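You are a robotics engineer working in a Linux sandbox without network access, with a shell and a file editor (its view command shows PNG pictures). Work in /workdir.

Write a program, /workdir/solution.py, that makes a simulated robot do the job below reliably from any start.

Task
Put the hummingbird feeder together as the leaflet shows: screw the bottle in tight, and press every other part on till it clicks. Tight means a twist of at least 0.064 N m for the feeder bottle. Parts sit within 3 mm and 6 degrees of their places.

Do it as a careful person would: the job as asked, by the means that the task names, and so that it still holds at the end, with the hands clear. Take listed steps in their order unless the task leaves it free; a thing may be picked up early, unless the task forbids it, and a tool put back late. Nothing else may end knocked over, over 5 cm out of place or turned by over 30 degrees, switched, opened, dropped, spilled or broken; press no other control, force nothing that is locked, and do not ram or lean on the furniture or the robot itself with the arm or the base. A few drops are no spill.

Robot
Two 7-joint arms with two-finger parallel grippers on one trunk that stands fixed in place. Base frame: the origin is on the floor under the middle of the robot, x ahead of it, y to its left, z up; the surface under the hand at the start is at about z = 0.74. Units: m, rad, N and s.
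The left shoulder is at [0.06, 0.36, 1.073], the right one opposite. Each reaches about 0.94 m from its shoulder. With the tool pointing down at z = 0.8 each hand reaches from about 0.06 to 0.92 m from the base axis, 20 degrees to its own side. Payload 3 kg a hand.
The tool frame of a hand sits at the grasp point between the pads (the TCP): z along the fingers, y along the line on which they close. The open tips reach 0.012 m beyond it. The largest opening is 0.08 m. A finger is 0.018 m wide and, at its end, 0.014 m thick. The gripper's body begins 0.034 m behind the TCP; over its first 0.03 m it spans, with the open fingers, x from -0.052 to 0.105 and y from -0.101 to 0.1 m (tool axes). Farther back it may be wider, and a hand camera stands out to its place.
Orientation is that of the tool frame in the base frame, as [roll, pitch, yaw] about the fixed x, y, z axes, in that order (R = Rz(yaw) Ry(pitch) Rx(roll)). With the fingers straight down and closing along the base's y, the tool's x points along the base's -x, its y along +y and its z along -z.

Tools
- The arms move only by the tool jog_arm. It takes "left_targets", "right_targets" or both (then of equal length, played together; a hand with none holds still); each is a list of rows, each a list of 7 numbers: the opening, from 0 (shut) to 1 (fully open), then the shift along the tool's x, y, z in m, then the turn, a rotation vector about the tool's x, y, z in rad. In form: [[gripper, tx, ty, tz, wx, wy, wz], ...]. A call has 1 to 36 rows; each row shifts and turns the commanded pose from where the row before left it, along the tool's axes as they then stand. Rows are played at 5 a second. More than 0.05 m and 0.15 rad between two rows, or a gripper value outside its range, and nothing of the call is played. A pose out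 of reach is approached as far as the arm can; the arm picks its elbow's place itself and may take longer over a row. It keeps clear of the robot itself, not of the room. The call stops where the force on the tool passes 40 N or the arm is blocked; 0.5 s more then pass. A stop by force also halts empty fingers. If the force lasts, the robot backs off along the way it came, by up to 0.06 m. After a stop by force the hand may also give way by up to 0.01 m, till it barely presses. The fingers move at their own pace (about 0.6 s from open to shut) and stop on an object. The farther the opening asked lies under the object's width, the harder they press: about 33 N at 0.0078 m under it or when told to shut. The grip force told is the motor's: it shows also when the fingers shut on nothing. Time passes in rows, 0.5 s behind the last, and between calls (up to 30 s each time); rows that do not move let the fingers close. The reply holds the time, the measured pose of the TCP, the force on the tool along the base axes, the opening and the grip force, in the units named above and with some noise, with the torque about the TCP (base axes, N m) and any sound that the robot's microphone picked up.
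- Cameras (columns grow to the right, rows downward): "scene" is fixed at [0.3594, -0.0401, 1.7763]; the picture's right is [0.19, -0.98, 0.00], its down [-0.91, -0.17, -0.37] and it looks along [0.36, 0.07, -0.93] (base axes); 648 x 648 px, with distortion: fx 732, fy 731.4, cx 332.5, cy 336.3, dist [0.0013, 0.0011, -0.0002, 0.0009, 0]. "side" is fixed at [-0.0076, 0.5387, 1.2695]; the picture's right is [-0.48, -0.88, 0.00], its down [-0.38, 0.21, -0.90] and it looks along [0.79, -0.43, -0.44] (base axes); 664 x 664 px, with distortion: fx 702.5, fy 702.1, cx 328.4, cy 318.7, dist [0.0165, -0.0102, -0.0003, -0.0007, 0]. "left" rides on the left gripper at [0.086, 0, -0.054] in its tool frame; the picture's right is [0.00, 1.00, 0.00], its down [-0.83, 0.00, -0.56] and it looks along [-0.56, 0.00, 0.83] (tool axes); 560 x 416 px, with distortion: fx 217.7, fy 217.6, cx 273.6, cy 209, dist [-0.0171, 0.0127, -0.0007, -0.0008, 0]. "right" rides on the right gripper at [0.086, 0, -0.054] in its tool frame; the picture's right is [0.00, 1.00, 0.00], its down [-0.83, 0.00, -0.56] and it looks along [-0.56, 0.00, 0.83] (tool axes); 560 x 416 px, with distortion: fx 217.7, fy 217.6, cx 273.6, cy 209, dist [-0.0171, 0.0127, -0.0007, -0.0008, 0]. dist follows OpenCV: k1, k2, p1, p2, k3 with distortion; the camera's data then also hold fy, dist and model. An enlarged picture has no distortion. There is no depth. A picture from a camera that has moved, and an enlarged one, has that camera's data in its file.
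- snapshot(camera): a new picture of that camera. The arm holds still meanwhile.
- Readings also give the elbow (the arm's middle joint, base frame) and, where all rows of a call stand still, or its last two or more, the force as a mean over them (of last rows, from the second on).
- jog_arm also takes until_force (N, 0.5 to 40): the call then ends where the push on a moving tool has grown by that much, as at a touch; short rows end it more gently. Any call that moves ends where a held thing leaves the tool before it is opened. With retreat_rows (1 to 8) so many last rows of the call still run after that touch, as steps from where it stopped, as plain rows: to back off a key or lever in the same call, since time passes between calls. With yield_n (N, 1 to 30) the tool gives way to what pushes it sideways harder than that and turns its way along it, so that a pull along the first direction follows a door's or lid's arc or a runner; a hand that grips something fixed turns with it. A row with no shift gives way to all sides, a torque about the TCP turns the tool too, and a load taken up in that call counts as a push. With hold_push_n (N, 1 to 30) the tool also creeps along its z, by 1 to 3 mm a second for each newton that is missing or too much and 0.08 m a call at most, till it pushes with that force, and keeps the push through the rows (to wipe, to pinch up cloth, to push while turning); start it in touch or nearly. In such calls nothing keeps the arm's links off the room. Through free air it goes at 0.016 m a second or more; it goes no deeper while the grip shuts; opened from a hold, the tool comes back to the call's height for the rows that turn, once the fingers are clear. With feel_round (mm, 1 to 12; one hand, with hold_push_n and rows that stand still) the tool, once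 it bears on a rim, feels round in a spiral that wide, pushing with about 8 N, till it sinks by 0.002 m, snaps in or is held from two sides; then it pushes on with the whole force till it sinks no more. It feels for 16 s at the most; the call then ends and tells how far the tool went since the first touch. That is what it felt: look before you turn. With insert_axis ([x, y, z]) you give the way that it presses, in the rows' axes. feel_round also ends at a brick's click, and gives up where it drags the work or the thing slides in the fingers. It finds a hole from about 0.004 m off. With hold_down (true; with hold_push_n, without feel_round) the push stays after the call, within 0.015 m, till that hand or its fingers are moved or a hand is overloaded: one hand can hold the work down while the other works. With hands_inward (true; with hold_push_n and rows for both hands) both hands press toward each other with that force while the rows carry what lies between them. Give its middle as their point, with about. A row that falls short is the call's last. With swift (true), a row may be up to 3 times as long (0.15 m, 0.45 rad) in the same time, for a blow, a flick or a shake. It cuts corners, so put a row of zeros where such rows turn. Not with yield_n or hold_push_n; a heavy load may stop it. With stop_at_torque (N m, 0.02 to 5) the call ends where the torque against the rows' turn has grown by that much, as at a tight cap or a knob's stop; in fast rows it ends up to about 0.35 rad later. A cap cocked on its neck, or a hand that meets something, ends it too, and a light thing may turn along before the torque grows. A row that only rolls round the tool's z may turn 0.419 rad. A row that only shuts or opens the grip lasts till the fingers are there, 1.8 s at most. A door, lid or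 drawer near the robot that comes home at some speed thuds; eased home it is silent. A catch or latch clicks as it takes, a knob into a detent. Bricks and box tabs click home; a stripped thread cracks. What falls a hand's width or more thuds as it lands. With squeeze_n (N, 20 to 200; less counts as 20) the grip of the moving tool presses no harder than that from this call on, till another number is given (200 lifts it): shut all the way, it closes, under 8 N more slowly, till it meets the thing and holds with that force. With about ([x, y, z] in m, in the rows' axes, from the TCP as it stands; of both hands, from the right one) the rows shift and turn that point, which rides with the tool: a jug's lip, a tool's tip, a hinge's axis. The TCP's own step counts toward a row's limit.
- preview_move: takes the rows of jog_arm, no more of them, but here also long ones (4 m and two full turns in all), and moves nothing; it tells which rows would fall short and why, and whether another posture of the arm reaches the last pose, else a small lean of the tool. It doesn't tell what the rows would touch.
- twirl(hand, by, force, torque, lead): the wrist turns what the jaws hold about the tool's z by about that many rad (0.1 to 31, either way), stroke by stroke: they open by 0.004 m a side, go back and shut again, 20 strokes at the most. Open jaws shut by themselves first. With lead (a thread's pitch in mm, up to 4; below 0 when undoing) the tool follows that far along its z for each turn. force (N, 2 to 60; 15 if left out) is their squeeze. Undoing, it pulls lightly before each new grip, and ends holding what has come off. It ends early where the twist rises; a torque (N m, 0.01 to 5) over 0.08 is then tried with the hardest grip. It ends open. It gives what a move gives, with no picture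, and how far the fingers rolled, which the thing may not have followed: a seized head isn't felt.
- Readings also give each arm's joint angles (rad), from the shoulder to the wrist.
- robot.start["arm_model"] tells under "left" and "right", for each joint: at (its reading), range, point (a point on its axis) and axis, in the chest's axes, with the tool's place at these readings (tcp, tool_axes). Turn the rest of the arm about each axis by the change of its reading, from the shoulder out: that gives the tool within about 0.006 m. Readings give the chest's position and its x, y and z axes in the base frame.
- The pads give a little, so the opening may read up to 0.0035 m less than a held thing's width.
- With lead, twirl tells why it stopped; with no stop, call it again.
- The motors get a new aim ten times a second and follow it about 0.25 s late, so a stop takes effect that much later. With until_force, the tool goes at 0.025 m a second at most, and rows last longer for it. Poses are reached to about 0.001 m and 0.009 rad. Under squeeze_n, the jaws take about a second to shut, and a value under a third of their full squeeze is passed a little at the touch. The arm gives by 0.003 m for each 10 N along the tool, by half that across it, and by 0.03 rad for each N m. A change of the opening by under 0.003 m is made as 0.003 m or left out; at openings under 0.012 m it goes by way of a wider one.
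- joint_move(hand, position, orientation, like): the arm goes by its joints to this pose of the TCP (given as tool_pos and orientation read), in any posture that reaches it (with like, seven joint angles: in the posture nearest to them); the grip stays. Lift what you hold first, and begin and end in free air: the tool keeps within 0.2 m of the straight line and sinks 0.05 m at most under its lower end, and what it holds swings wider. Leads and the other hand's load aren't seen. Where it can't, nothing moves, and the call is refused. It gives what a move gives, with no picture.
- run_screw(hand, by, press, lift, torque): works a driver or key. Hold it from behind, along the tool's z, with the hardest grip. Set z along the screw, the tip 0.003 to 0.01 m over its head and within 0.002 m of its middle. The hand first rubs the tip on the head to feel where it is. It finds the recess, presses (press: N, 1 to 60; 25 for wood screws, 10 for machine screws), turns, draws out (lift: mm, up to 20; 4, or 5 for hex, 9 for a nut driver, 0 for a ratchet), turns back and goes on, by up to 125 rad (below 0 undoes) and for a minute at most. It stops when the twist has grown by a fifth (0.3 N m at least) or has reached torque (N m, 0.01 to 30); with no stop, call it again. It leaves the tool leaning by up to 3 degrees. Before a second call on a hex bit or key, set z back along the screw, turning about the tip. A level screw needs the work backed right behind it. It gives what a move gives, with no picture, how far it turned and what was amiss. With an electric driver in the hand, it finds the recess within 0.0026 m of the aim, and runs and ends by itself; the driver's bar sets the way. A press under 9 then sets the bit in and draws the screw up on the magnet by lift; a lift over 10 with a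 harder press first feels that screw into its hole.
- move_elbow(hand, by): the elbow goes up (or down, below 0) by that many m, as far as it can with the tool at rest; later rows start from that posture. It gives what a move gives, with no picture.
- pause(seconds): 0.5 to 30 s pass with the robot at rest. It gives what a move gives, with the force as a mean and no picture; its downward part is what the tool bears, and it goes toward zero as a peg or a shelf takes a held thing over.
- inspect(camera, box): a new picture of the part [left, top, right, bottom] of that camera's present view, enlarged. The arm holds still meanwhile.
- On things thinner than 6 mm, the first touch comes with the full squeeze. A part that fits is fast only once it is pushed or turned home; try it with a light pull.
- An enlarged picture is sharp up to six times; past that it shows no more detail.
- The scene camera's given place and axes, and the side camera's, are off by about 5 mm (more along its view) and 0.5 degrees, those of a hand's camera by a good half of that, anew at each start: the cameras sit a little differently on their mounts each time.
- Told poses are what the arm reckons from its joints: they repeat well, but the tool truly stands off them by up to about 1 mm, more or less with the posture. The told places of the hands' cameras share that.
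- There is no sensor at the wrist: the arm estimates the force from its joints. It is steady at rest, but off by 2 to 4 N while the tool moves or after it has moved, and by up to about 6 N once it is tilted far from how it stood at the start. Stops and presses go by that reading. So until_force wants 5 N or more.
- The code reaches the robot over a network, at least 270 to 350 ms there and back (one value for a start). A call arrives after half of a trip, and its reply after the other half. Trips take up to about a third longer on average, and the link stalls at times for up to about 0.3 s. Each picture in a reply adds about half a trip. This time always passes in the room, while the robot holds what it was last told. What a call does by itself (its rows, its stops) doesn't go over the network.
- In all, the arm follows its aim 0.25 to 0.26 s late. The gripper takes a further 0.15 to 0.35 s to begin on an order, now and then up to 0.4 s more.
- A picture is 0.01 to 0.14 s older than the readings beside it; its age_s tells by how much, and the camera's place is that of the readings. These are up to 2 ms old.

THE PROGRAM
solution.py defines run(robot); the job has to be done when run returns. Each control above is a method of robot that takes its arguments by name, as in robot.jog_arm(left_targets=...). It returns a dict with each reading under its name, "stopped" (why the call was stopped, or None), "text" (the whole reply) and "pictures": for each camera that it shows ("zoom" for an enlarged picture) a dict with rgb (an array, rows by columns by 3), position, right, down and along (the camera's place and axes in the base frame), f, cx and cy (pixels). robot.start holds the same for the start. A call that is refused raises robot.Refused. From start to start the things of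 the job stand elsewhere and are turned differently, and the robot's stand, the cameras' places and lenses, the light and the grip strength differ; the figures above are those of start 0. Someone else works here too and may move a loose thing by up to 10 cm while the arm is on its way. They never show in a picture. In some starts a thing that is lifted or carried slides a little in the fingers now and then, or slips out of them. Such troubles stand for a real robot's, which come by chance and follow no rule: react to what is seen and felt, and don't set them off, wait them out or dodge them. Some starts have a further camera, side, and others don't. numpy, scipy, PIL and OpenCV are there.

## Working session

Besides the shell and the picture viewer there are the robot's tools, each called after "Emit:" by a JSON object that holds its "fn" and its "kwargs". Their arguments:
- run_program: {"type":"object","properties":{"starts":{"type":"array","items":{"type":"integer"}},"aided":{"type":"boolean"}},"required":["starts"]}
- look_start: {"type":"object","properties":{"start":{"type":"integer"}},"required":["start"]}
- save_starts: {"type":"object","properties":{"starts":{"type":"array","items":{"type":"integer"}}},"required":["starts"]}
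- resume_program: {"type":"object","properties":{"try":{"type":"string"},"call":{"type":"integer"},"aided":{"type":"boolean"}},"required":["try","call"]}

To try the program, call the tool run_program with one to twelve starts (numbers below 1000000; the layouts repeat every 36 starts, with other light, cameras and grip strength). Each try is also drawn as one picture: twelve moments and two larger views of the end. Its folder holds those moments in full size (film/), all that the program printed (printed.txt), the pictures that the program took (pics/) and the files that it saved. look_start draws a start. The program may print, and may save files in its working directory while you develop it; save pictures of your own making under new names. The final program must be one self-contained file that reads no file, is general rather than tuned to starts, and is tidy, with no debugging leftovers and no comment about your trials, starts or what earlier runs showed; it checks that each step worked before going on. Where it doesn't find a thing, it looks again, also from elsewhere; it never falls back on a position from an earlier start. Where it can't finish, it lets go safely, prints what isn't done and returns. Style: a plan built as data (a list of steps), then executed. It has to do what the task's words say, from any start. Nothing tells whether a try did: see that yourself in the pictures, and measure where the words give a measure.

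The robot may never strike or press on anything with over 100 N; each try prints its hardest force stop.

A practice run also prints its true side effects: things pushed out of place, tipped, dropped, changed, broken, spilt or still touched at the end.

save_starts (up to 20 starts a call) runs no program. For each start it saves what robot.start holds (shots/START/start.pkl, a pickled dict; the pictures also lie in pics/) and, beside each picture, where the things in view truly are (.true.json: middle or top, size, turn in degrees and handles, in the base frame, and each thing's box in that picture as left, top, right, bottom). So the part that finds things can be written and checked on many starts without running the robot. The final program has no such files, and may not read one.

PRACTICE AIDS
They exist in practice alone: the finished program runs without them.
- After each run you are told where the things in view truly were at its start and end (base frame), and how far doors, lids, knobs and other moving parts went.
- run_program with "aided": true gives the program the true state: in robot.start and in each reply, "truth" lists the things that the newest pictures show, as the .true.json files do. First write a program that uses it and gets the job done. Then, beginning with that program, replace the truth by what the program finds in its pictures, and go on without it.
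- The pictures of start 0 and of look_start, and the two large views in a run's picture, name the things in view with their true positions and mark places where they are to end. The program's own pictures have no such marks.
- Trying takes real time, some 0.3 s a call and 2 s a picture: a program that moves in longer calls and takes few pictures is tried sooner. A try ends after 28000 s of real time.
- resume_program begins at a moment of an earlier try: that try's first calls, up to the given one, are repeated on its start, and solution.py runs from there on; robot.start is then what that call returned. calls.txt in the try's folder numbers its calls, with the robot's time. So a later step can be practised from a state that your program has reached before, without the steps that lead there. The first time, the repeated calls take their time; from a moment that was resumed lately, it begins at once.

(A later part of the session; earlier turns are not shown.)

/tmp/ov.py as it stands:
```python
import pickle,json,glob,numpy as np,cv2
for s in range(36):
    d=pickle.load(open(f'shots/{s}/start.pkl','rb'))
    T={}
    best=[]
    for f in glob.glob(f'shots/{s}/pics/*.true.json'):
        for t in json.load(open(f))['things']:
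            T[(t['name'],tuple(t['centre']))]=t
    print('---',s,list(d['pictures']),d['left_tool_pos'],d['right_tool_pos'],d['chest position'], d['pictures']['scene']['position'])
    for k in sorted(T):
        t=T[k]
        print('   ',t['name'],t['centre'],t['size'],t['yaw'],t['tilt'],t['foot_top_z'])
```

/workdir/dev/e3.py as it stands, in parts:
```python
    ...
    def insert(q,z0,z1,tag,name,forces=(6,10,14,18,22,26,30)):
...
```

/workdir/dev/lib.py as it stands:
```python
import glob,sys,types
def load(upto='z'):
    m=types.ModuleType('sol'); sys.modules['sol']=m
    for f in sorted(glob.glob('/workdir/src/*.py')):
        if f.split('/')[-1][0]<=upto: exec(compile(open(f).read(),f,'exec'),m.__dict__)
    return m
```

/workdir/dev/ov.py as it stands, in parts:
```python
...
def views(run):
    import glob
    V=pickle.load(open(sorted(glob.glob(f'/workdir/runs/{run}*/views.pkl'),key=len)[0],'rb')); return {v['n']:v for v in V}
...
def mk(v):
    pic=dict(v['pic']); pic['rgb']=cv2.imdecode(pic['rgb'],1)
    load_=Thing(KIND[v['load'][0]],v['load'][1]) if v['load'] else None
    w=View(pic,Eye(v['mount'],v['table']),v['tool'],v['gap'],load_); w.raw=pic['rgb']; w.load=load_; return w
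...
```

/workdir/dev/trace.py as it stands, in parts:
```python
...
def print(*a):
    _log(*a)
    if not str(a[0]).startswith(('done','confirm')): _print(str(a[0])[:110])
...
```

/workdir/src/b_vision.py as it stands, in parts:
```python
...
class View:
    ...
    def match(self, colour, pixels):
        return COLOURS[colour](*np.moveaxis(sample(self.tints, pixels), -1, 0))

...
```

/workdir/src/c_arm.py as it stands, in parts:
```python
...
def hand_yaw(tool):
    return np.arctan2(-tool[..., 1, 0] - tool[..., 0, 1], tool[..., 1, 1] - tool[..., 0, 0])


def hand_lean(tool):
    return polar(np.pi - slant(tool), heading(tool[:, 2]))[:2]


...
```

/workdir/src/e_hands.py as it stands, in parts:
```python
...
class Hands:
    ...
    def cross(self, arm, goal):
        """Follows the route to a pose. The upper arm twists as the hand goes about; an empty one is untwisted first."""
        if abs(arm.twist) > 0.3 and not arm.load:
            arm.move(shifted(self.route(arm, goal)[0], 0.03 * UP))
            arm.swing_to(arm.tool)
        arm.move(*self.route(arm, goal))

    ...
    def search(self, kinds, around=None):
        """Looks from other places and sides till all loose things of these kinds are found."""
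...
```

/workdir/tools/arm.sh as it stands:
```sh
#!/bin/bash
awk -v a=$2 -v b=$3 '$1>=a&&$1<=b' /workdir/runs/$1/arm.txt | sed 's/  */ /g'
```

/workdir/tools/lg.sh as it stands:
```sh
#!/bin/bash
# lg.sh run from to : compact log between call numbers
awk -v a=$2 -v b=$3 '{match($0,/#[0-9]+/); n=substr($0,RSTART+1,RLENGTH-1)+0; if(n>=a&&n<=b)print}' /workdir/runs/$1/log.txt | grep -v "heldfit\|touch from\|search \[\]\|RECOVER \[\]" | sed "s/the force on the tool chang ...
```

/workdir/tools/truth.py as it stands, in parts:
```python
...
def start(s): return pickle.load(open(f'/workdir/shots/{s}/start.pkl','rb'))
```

View /workdir/runs/030_start30/film.png

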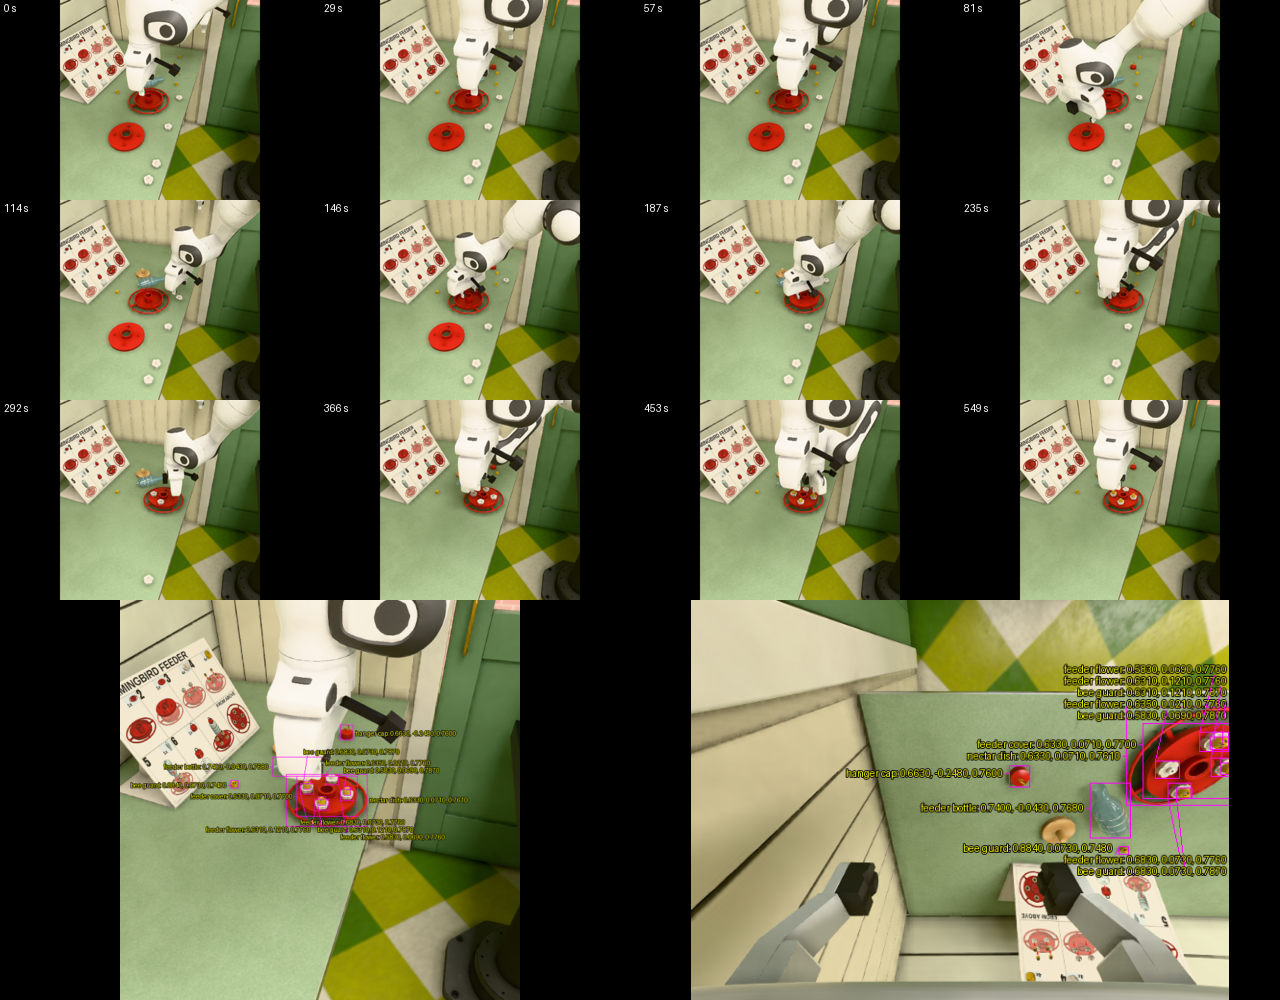

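```bash
cd /workdir; tools/arm.sh 030_start30 246 254; grep -n "^25[0-4]" runs/030_start30/calls.txt | cut -c1-250; cat > /tmp/v.py <<'E'
import sys; sys.path.insert(0,'/workdir/dev')
from ov import *
V=views('030_start30'); print([n for n in V if n>240][:5])
v=V[251]; w=mk(v); cv2.imwrite('/tmp/ov.png',cv2.resize(w.raw[...,::-1],None,fx=2,fy=2)); print(np.round(v['tool'],3), np.degrees(hand_yaw(v['tool'])), np.degrees(hand_lean(v['tool'])))
E
python3 /tmp/v.py; ls runs/030_start30/film
```

```text
246 jog_ r [0.583 0.069 0.848] e [ 0.28 -0.22 1.27] q [ 0.52 0.68 0.19 1.7 -0.17 0.78 0.14]
247 jog_ r [0.583 0.069 0.848] e [ 0.28 -0.22 1.27] q [ 0.52 0.68 0.19 1.7 -0.17 0.78 0.14]
248 jog_ r [ 0.551 -0.381 1.08 ] e [ 0.09 -0.37 1.4 ] q [ 0.06 -0.17 -0.09 2.24 -0.02 1.08 -0.03]
250 jog_ l [0.881 0.076 0.818] e [0.38 0.28 1.1 ] q [ 0.18 1.23 0.23 1. -0.54 0.35 -2.75]
253 jog_ l [0.88 0.072 0.78 ] e [0.36 0.23 1.07] q [ 0.46 1.33 -0.27 0.96 -0.57 0.16 -2.12]
254 jog_ l [0.88 0.073 0.83 ] e [0.36 0.23 1.12] q [ 0.46 1.19 -0.25 1.08 -0.59 0.17 -2.14]
250:250 475.4 s jog_arm
251:251 475.7 s snapshot
252:252 476.7 s preview_move
253:253 479.1 s jog_arm
254:254 481.1 s jog_arm
[241, 251, 257, 263, 269]
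[[ 0.791 -0.257  0.555  0.881]
 [-0.209 -0.966 -0.15   0.076]
 [ 0.575  0.003 -0.818  0.818]
 [ 0.     0.     0.     1.   ]] 165.15254485627457 [33.90372803 -9.17338604]
00_0s.png
01_29s.png
02_57s.png
03_81s.png
04_114s.png
05_146s.png
06_187s.png
07_235s.png
08_292s.png
09_366s.png
10_453s.png
11_549s.png
```

View /tmp/ov.png

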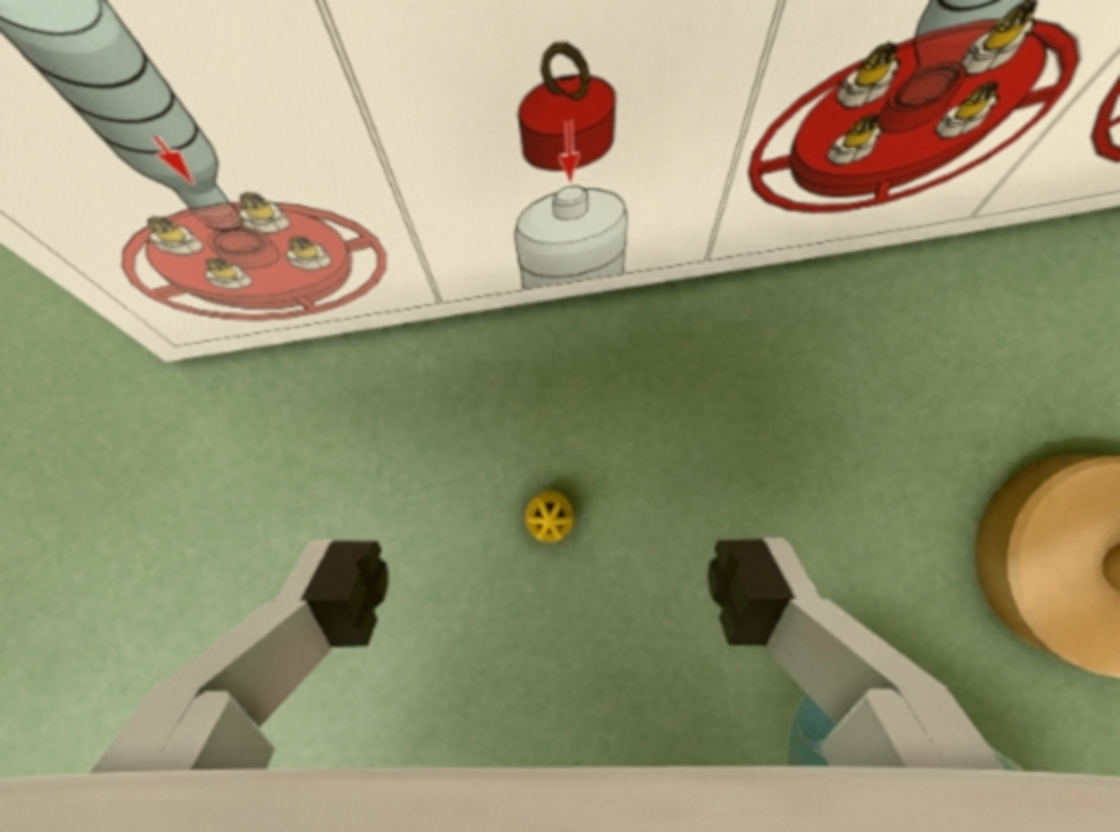

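```bash
cd /workdir; cat > dev/fk.py <<'E'
import pickle,numpy as np,re,sys,glob
from scipy.spatial.transform import Rotation as R
np.set_printoptions(precision=3,suppress=True,linewidth=200)
S=pickle.load(open('/workdir/shots/30/start.pkl','rb'))
def fk(side,q):
    m=S['arm_model'][side]; T=np.eye(4); pts=[];axs=[]
    for i in range(7):
        p=np.array(m['point'][i]); a=np.array(m['axis'][i]); pts.append(T[:3,:3]@p+T[:3,3]); axs.append(T[:3,:3]@a)
        M=np.eye(4); M[:3,:3]=R.from_rotvec(a*(q[i]-m['at'][i])).as_matrix(); M[:3,3]=p-M[:3,:3]@p; T=T@M
    c=np.array(S['chest position']); tool=np.eye(4); tool[:3,3]=m['tcp']; tool[:3,:3]=np.array(m['tool_axes']).T; tool=T@tool; tool[:3,3]+=c
    return np.array(pts)+c,np.array(axs),tool
if __name__=='__main__':
    for k,v in S['arm_model']['left'].items(): print(k,np.array(v).tolist())
    print(S['arm_model']['right']['axis'])
    for q in ([0.18,1.23,0.23,1.,-0.54,0.35,-2.75],[0.46,1.33,-0.27,0.96,-0.57,0.16,-2.12]):
        p,a,t=fk('left',q); print(np.c_[p,a][3:]); print(t)
E
python3 dev/fk.py; grep -l "forearm leant" runs/*/log.txt
```

```text
at [0.09599, 0.1206, 0.00838, 2.09806, -0.00122, 0.92276, 0.10402]
range [[-2.86234, 2.86234], [-1.72788, 1.72788], [-2.86234, 2.86234], [0.10472, 3.03687], [-2.86234, 2.86234], [-0.57596, 3.12414], [-3.64774, 2.07694]]
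point [[0.06, 0.36, 0.0], [0.06, 0.36, 0.0], [0.0979, 0.3564, 0.3137], [0.1793, 0.3478, 0.3038], [0.5333, 0.3106, 0.1378], [0.5333, 0.3106, 0.1378], [0.6208, 0.3014, 0.0308]]
axis [[0.0, 0.0, -1.0], [0.0958, 0.9954, 0.0], [-0.1198, 0.0115, -0.9927], [0.104, 0.9946, -0.001], [-0.7929, 0.0835, 0.6036], [0.1047, 0.9945, -0.0001], [0.0, 0.0001, 1.0]]
slides [False, False, False, False, False, False, False]
tcp [0.6208, 0.3014, -0.0692]
tool_axes [[-1.0, 0.0009, 0.0], [0.0009, 1.0, -0.0001], [0.0, -0.0001, -1.0]]
[[0.0, 0.0, 1.0], [-0.2056, 0.9786, 0.0], [-0.1859, -0.0391, 0.9818], [-0.316, 0.9485, -0.0221], [0.7595, 0.239, -0.605], [-0.3009, 0.9536, -0.0011], [0.0008, -0.0009, -1.0]]
[[ 0.376  0.283  1.103  0.249  0.944 -0.215]
 [ 0.71   0.158  0.94  -0.736  0.329  0.592]
 [ 0.71   0.158  0.94   0.537  0.815  0.215]
 [ 0.826  0.093  0.898 -0.55   0.146  0.822]]
[[ 0.796 -0.253  0.55   0.881]
 [-0.207 -0.968 -0.146  0.079]
 [ 0.569  0.002 -0.822  0.816]
 [ 0.     0.     0.     1.   ]]
[[ 0.362  0.235  1.071  0.371  0.892  0.259]
 [ 0.699  0.148  0.89  -0.765  0.135  0.63 ]
 [ 0.699  0.148  0.89   0.597  0.518  0.613]
 [ 0.807  0.073  0.848 -0.716 -0.001  0.698]]
[[ 0.698 -0.002  0.716  0.879]
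 [-0.005 -1.     0.001  0.073]
 [ 0.716 -0.004 -0.698  0.778]
 [ 0.     0.     0.     1.   ]]
runs/019_start2/log.txt
runs/019_start3/log.txt
runs/019_start7/log.txt
runs/021_start11/log.txt
runs/021_start2/log.txt
runs/021_start9/log.txt
runs/029_start29/log.txt
runs/030_start30/log.txt
```

View /workdir/start0/pics/000_scene.png

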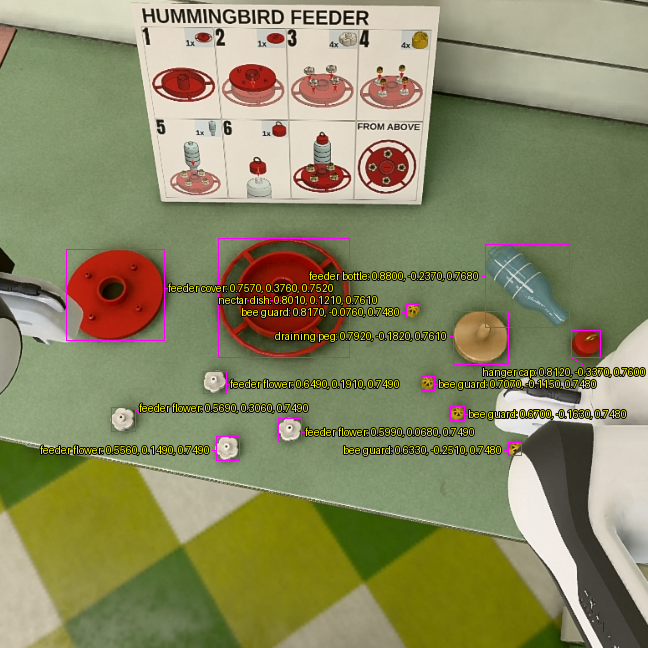

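```bash
cd /workdir; cat > dev/t_fore.py <<'E'
import sys; sys.path.insert(0,'/workdir/dev')
from fk import *
def length(v): return np.linalg.norm(v,axis=-1)
def est(sh,tools):
    axis=tools[:,:3,2]; hinge=wrist=tools[:,:3,3]-0.207*axis
    for _ in range(4):
        reach=hinge-sh; d=np.clip(length(reach),0.2,0.718); b=np.arctan2(reach[:,1],reach[:,0])
        pitch=np.arcsin(reach[:,2]/length(reach))-np.arccos((0.0476+d*d)/(0.7856*d))-0.212
        along=np.c_[np.cos(pitch)*np.cos(b),np.cos(pitch)*np.sin(b),np.sin(pitch)]
        left=np.c_[-np.sin(b),np.cos(b),0*b]
        across=np.cross(along,axis); across*=np.sign((across*left).sum(1))[:,None]; across=across+REG*left; across-=axis*(across*axis).sum(1)[:,None]; across/=length(across)[:,None]
        hinge=wrist-0.088*np.cross(axis,across)
    return hinge,across
rows=[]
for f in sorted(glob.glob('/workdir/runs/0[23]*/arm.txt')):
    if f.split('/')[3]<'022': continue
    for l in open(f):
        m=re.match(r'(\d+) \S+ (\w) .* q \[(.*)\]',l)
        q=[float(x) for x in m[3].split()]; side='left' if m[2]=='l' else 'right'
        z=float(re.search(r'\[(.*?)\]',l)[1].split()[2])
        if z>0.83 or q[5]>0.6: continue
        p,a,t=fk(side,q)
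        if t[2,2]<-0.6: rows.append((f.split('/')[3],m[1],side,q,p[5],a[5],t))
print(len(rows))
for REG in (0,0.05,0.1):
    E=[]
    for r in rows:
        s=1 if r[2]=='left' else -1
        h,n=est(np.array([0.06,0.36*s,1.073]),r[6][None]); true=r[4]-s*0.13*r[5]; e=h[0]-s*0.13*n[0]
        E.append((*(e-true),true[2],r[3][5],r[5][2],n[0][2]))
    E=np.array(E); print(REG,'dz pct',np.percentile(E[:,2],[0,1,5,50,95,99,100]),'dxy',np.percentile(length(E[:,:2]),[50,95,99,100]))
    for i in np.argsort(E[:,3])[:400:25]: print('  ',rows[i][:3],E[i])
E
python3 dev/t_fore.py; grep -h "forearm leant" runs/021_start*/log.txt runs/019_start*/log.txt | cut -c1-110 | head -20
```

```text
2495
0 dz pct [-0.07  -0.02  -0.002  0.     0.012  0.046  0.131] dxy [0.016 0.076 0.239 0.314]
   ('028_start2', '682', 'right') [ 0.163  0.068  0.12   0.772 -0.13  -0.583  0.436]
   ('025_start17', '283', 'right') [-0.007 -0.051  0.006  0.831  0.2   -0.603 -0.701]
   ('030_start28', '245', 'right') [-0.001 -0.019  0.015  0.858  0.3   -0.599 -0.545]
   ('023_start15', '266', 'right') [ 0.001  0.004  0.     0.875  0.44  -0.443 -0.434]
   ('030_start18', '323', 'right') [-0.04  -0.078  0.003  0.893  0.12  -0.252 -0.352]
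   ('030_start28', '247', 'right') [-0.003 -0.019  0.014  0.903  0.34  -0.622 -0.577]
   ('023_start15', '271', 'right') [-0.006 -0.024  0.012  0.912  0.44  -0.556 -0.532]
   ('030_start18', '316', 'right') [-0.006 -0.009 -0.001  0.918  0.56  -0.183 -0.204]
   ('027_start23', '405', 'left') [-0.014  0.105 -0.006  0.924  0.05   0.164  0.329]
   ('030_start29', '211', 'right') [ 0.065  0.057  0.024  0.93  -0.19  -0.131  0.069]
   ('030_start29', '246', 'right') [ 0.11   0.29  -0.038  0.936  0.2   -0.269  0.162]
   ('030_start18', '324', 'right') [-0.033 -0.053 -0.     0.942  0.19  -0.245 -0.327]
   ('030_start28', '285', 'right') [ 0.003  0.015 -0.001  0.945  0.49  -0.31  -0.295]
   ('029_start29', '158', 'right') [-0.    -0.     0.     0.95   0.13  -0.005 -0.005]
   ('025_start22', '64', 'right') [-0.002 -0.004 -0.001  0.954  0.33   0.007  0.001]
   ('023_start14', '161', 'left') [-0.035  0.015  0.     0.958  0.28   0.004  0.003]
0.05 dz pct [-0.076 -0.022 -0.002  0.     0.01   0.038  0.121] dxy [0.016 0.065 0.174 0.314]
   ('028_start2', '682', 'right') [ 0.155  0.073  0.11   0.772 -0.13  -0.583  0.38 ]
   ('025_start17', '283', 'right') [-0.002 -0.007  0.     0.831  0.2   -0.603 -0.621]
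   ('030_start28', '245', 'right') [-0.001 -0.013  0.01   0.858  0.3   -0.599 -0.565]
   ('023_start15', '266', 'right') [ 0.004  0.01   0.001  0.875  0.44  -0.443 -0.418]
   ('030_start18', '323', 'right') [-0.035 -0.06   0.     0.893  0.12  -0.252 -0.339]
   ('030_start28', '247', 'right') [-0.002 -0.012  0.009  0.903  0.34  -0.622 -0.595]
   ('023_start15', '271', 'right') [-0.005 -0.017  0.008  0.912  0.44  -0.556 -0.54 ]
   ('030_start18', '316', 'right') [-0.005 -0.007 -0.001  0.918  0.56  -0.183 -0.199]
   ('027_start23', '405', 'left') [-0.004  0.01  -0.002  0.924  0.05   0.164  0.185]
   ('030_start29', '211', 'right') [ 0.054  0.051  0.02   0.93  -0.19  -0.131  0.039]
   ('030_start29', '246', 'right') [ 0.095  0.291 -0.048  0.936  0.2   -0.269  0.096]
   ('030_start18', '324', 'right') [-0.028 -0.041 -0.001  0.942  0.19  -0.245 -0.314]
   ('030_start28', '285', 'right') [ 0.005  0.02  -0.001  0.945  0.49  -0.31  -0.289]
   ('029_start29', '158', 'right') [ 0.     0.     0.     0.95   0.13  -0.005 -0.005]
   ('025_start22', '64', 'right') [-0.002 -0.004 -0.001  0.954  0.33   0.007  0.001]
   ('023_start14', '161', 'left') [-0.034  0.015  0.     0.958  0.28   0.004  0.003]
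0.1 dz pct [-0.081 -0.021 -0.003  0.     0.007  0.035  0.11 ] dxy [0.016 0.06  0.203 0.313]
   ('028_start2', '682', 'right') [ 0.147  0.076  0.1    0.772 -0.13  -0.583  0.323]
   ('025_start17', '283', 'right') [ 0.006  0.019  0.001  0.831  0.2   -0.603 -0.549]
   ('030_start28', '245', 'right') [-0.001 -0.006  0.005  0.858  0.3   -0.599 -0.583]
   ('023_start15', '266', 'right') [ 0.006  0.015  0.001  0.875  0.44  -0.443 -0.403]
   ('030_start18', '323', 'right') [-0.03  -0.046 -0.001  0.893  0.12  -0.252 -0.326]
   ('030_start28', '247', 'right') [-0.001 -0.005  0.004  0.903  0.34  -0.622 -0.61 ]
   ('023_start15', '271', 'right') [-0.003 -0.011  0.005  0.912  0.44  -0.556 -0.547]
   ('030_start18', '316', 'right') [-0.004 -0.005 -0.001  0.918  0.56  -0.183 -0.195]
   ('027_start23', '405', 'left') [ 0.007 -0.012  0.003  0.924  0.05   0.164  0.134]
   ('030_start29', '211', 'right') [ 0.046  0.046  0.017  0.93  -0.19  -0.131  0.018]
   ('030_start29', '246', 'right') [ 0.081  0.291 -0.056  0.936  0.2   -0.269  0.04 ]
   ('030_start18', '324', 'right') [-0.023 -0.032 -0.001  0.942  0.19  -0.245 -0.303]
   ('030_start28', '285', 'right') [ 0.006  0.025 -0.001  0.945  0.49  -0.31  -0.283]
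   ('029_start29', '158', 'right') [ 0.001  0.001  0.     0.95   0.13  -0.005 -0.004]
   ('025_start22', '64', 'right') [-0.002 -0.004 -0.001  0.954  0.33   0.007  0.001]
   ('023_start14', '161', 'left') [-0.034  0.015  0.     0.958  0.28   0.004  0.003]
[579s #331]    jog right {} [0.4999, -0.3794, 1.0807] f [0.1, 0.2, 0.1] tz -0.01 gap 0.0674 the arm was blocke
[584s #332]    jog left {} [0.6334, 0.0069, 0.9479] f [-2.9, -0.9, -0.8] tz -0.17 gap 0.0798  ['the right fore
[645s #356]    jog right {} [0.5018, -0.3632, 1.0732] f [-0.1, -1.2, 0.1] tz 0.0 gap 0.0673 the arm was blocke
[686s #439]    jog right {} [0.5276, -0.648, 0.9253] f [1.2, 1.2, -0.9] tz -0.12 gap 0.0546 the arm was blocke
[687s #440]    jog right {} [0.5296, -0.647, 0.9301] f [0.8, 0.1, -2.2] tz -0.16 gap 0.0546 the arm was blocke
[689s #441]    jog right {} [0.5308, -0.6456, 0.9348] f [0.6, 0.9, -0.1] tz 0.04 gap 0.0546 the arm was blocke
[690s #442]    jog right {} [0.5311, -0.6457, 0.943] f [1.9, 0.5, 0.3] tz -0.31 gap 0.0546 the arm was blocked
[692s #444]    jog right {} [0.5323, -0.6406, 0.9451] f [1.2, 0.3, -0.5] tz -0.13 gap 0.0546 the arm was block
[693s #445]    jog right {} [0.5329, -0.6381, 0.9484] f [0.9, -0.4, -0.6] tz 0.03 gap 0.0546 the arm was block
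[694s #446]    jog right {} [0.5348, -0.636, 0.9577] f [2.2, -0.5, -1.7] tz -0.15 gap 0.0546 the arm was block
[695s #447]    jog right {} [0.5341, -0.6341, 0.9601] f [0.7, 0.2, -0.6] tz 0.01 gap 0.0546 the arm was blocke
[697s #449]    jog right {} [0.5354, -0.6292, 0.9613] f [1.4, 1.1, -0.7] tz -0.17 gap 0.0546 the arm was block
[698s #450]    jog right {} [0.5358, -0.6275, 0.9639] f [0.9, 0.3, -0.4] tz -0.03 gap 0.0546 the arm was block
[699s #451]    jog right {} [0.5368, -0.6255, 0.9693] f [1.2, 0.1, -1.0] tz 0.02 gap 0.0546 the arm was blocke
[700s #452]    jog right {} [0.5377, -0.6245, 0.9781] f [0.6, 1.1, -0.8] tz -0.15 gap 0.0546 the arm was block
[703s #453]    jog right {} [0.5291, -0.5691, 1.0014] f [2.6, 0.2, -0.6] tz -0.06 gap 0.0546  ['the right fore
[501s #263]    jog right {} [0.7331, -0.1175, 0.8837] f [-0.5, -0.4, 6.0] tz -0.06 gap 0.08 the arm was blocke
[503s #264]    jog right {} [0.7334, -0.1172, 0.9341] f [-1.0, 0.0, 4.3] tz -0.17 gap 0.08  ['the right forear
[550s #284]    jog right {} [0.5341, -0.0848, 0.9832] f [-0.1, -0.8, -0.1] tz -0.18 gap 0.0675 the arm was blo
[552s #285]    jog right {} [0.526, -0.0895, 0.9862] f [-1.2, 0.3, 0.3] tz 0.09 gap 0.0675 the arm was blocked
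```

```bash
cd /workdir; tools/arm.sh 028_start2 679 684; tools/lg.sh 028_start2 675 690 200; tools/arm.sh 030_start29 208 213;  tools/arm.sh 030_start29 243 248; tools/lg.sh 030_start29 200 250 120 | grep -E "pick|holds|put"
```

```text
680 jog_ r [ 0.7 -0.231 0.781] e [ 0.23 -0.09 1.14] q [ 1.21 1.19 -0.86 2.04 0.56 -0.12 -2.31]
681 jog_ r [ 0.7 -0.23 0.755] e [ 0.24 -0.09 1.12] q [ 1.18 1.25 -0.83 2. 0.56 -0.13 -2.27]
682 jog_ r [ 0.7 -0.23 0.755] e [ 0.24 -0.09 1.12] q [ 1.18 1.25 -0.83 2. 0.56 -0.13 -2.27]
683 jog_ r [ 0.7 -0.23 0.805] e [ 0.22 -0.09 1.16] q [ 1.23 1.14 -0.89 2.07 0.52 -0.1 -2.3 ]
#675] jog right {uf: 6} [0.7016, -0.2281, 0.7983] f [0.4, -1.8, 4.6] tz 0.23 gap 0.017 [' as far as the arm can: row 5 (row 5: joint 6 at its end (1 is at the shoulder); short by 0.004 m and 0.0 rad)'
#675] touched at [ 1.6 1.9 42.1]
#675] setback (press bee guard 1 on): the bee guard did not come down on the table
#677] preview right hand would fall short: row 3, 4 (row 3: joint 6 at its end (1 is at the shoulder); short by 0.031 m and 0.0 rad; another pos
#678] preview right hand would fall short: row 4 (row 4: joint 6 at its end (1 is at the shoulder); short by 0.03 m and 0.0 rad; another posture
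#681] jog right {uf: 6} [0.7001, -0.2298, 0.7551] f [-1.7, 0.4, 4.5] tz -0.04 gap 0.017 
#681] touched at [ 0.1 0.2 -1.1]
#683] put bee guard [ 0.707 -0.234]
208 jog_ r [ 0.623 -0.256 0.757] e [ 0.31 -0.33 1.28] q [ 0.11 0.64 0.01 2.28 -0.31 -0.15 0.17]
209 jog_ r [ 0.623 -0.256 0.792] e [ 0.29 -0.34 1.3 ] q [ 0.06 0.55 0.05 2.32 -0.32 -0.09 0.16]
211 jog_ r [ 0.58 -0.29 0.782] e [ 0.28 -0.31 1.31] q [ 0.31 0.51 -0.2 2.47 -0.22 -0.19 0.37]
212 jog_ r [ 0.58 -0.29 0.757] e [ 0.3 -0.3 1.29] q [ 0.31 0.59 -0.19 2.44 -0.2 -0.24 0.38]
213 jog_ r [ 0.58 -0.29 0.757] e [ 0.3 -0.3 1.29] q [ 0.31 0.59 -0.19 2.44 -0.2 -0.24 0.38]
243 jog_ r [ 0.864 -0.129 0.792] e [ 0.37 -0.25 1.11] q [ 0.35 1.2 -0.04 1. -0.73 0.66 -1.75]
245 jog_ r [ 0.58 -0.271 0.783] e [ 0.26 -0.26 1.31] q [ 0.63 0.55 -0.48 2.24 -1.78 0.19 -0.6 ]
246 jog_ r [ 0.58 -0.269 0.757] e [ 0.28 -0.25 1.29] q [ 0.6 0.62 -0.44 2.19 -1.87 0.2 -0.49]
247 jog_ r [ 0.58 -0.269 0.757] e [ 0.28 -0.25 1.29] q [ 0.6 0.62 -0.44 2.19 -1.86 0.2 -0.5 ]
248 jog_ r [ 0.58 -0.27 0.806] e [ 0.25 -0.27 1.32] q [ 0.64 0.47 -0.49 2.29 -1.69 0.2 -0.73]
#200] pick right bee guard [ 0.62 -0.255]
#209] holds 0.0166 at [ 6.0755 -0.0031 16.0911] lean 21 spin -0.70
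#214] put bee guard [ 0.5801 -0.29 ]
#214] pick right bee guard [ 0.5801 -0.29 ]
#222] holds 0.0166 at [ 0.2013 -0.0131 13.9002] lean 0 spin -0.92
#233] pick right bee guard [ 0.8525 -0.13 ]
#243] holds 0.0166 at [-9.8446 0.0243 13.9836] lean 35 spin 1.55
#248] put bee guard [ 0.5799 -0.27 ]
#248] pick right bee guard [ 0.5799 -0.27 ]
```

```bash
cd /workdir; cat > /tmp/v.py <<'E'
import sys; sys.path.insert(0,'/workdir/dev')
from fk import *
import fk as F, cv2
ims=[]
for s in (0,3,6,9,12,15,30):
    S=pickle.load(open(f'/workdir/shots/{s}/start.pkl','rb')); F.S=S
    for cam in ('scene','side'):
        if cam not in S['pictures']: continue
        p=S['pictures'][cam]; im=np.ascontiguousarray(p['rgb'][...,::-1])
        def pr(x):
            d=x-np.array(p['position']); z=d@p['along']; return tuple(int(v) for v in (p['cx']+p['f']*(d@p['right'])/max(z,.01),p['cy']+p['f']*(d@p['down'])/max(z,.01)))
        for side in ('left','right'):
            pts,a,t=fk(side,S[side+'_joint angles'])
            cv2.line(im,pr(pts[5]),pr(pts[5]+0.13*a[5]),(0,0,255),2); cv2.line(im,pr(pts[5]),pr(pts[5]-0.13*a[5]),(255,0,0),2); cv2.line(im,pr(pts[5]),pr(pts[5]-0.26*a[4]*(1 if side=='right' else -1)),(0,255,0),2)
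        ims.append(cv2.resize(im,(400,400)))
ims=ims[:9]
cv2.imwrite('/tmp/ov.png',np.vstack([np.hstack(ims[i:i+3]) for i in range(0,9,3)]))
E
python3 /tmp/v.py
```

```text
(no output)
```

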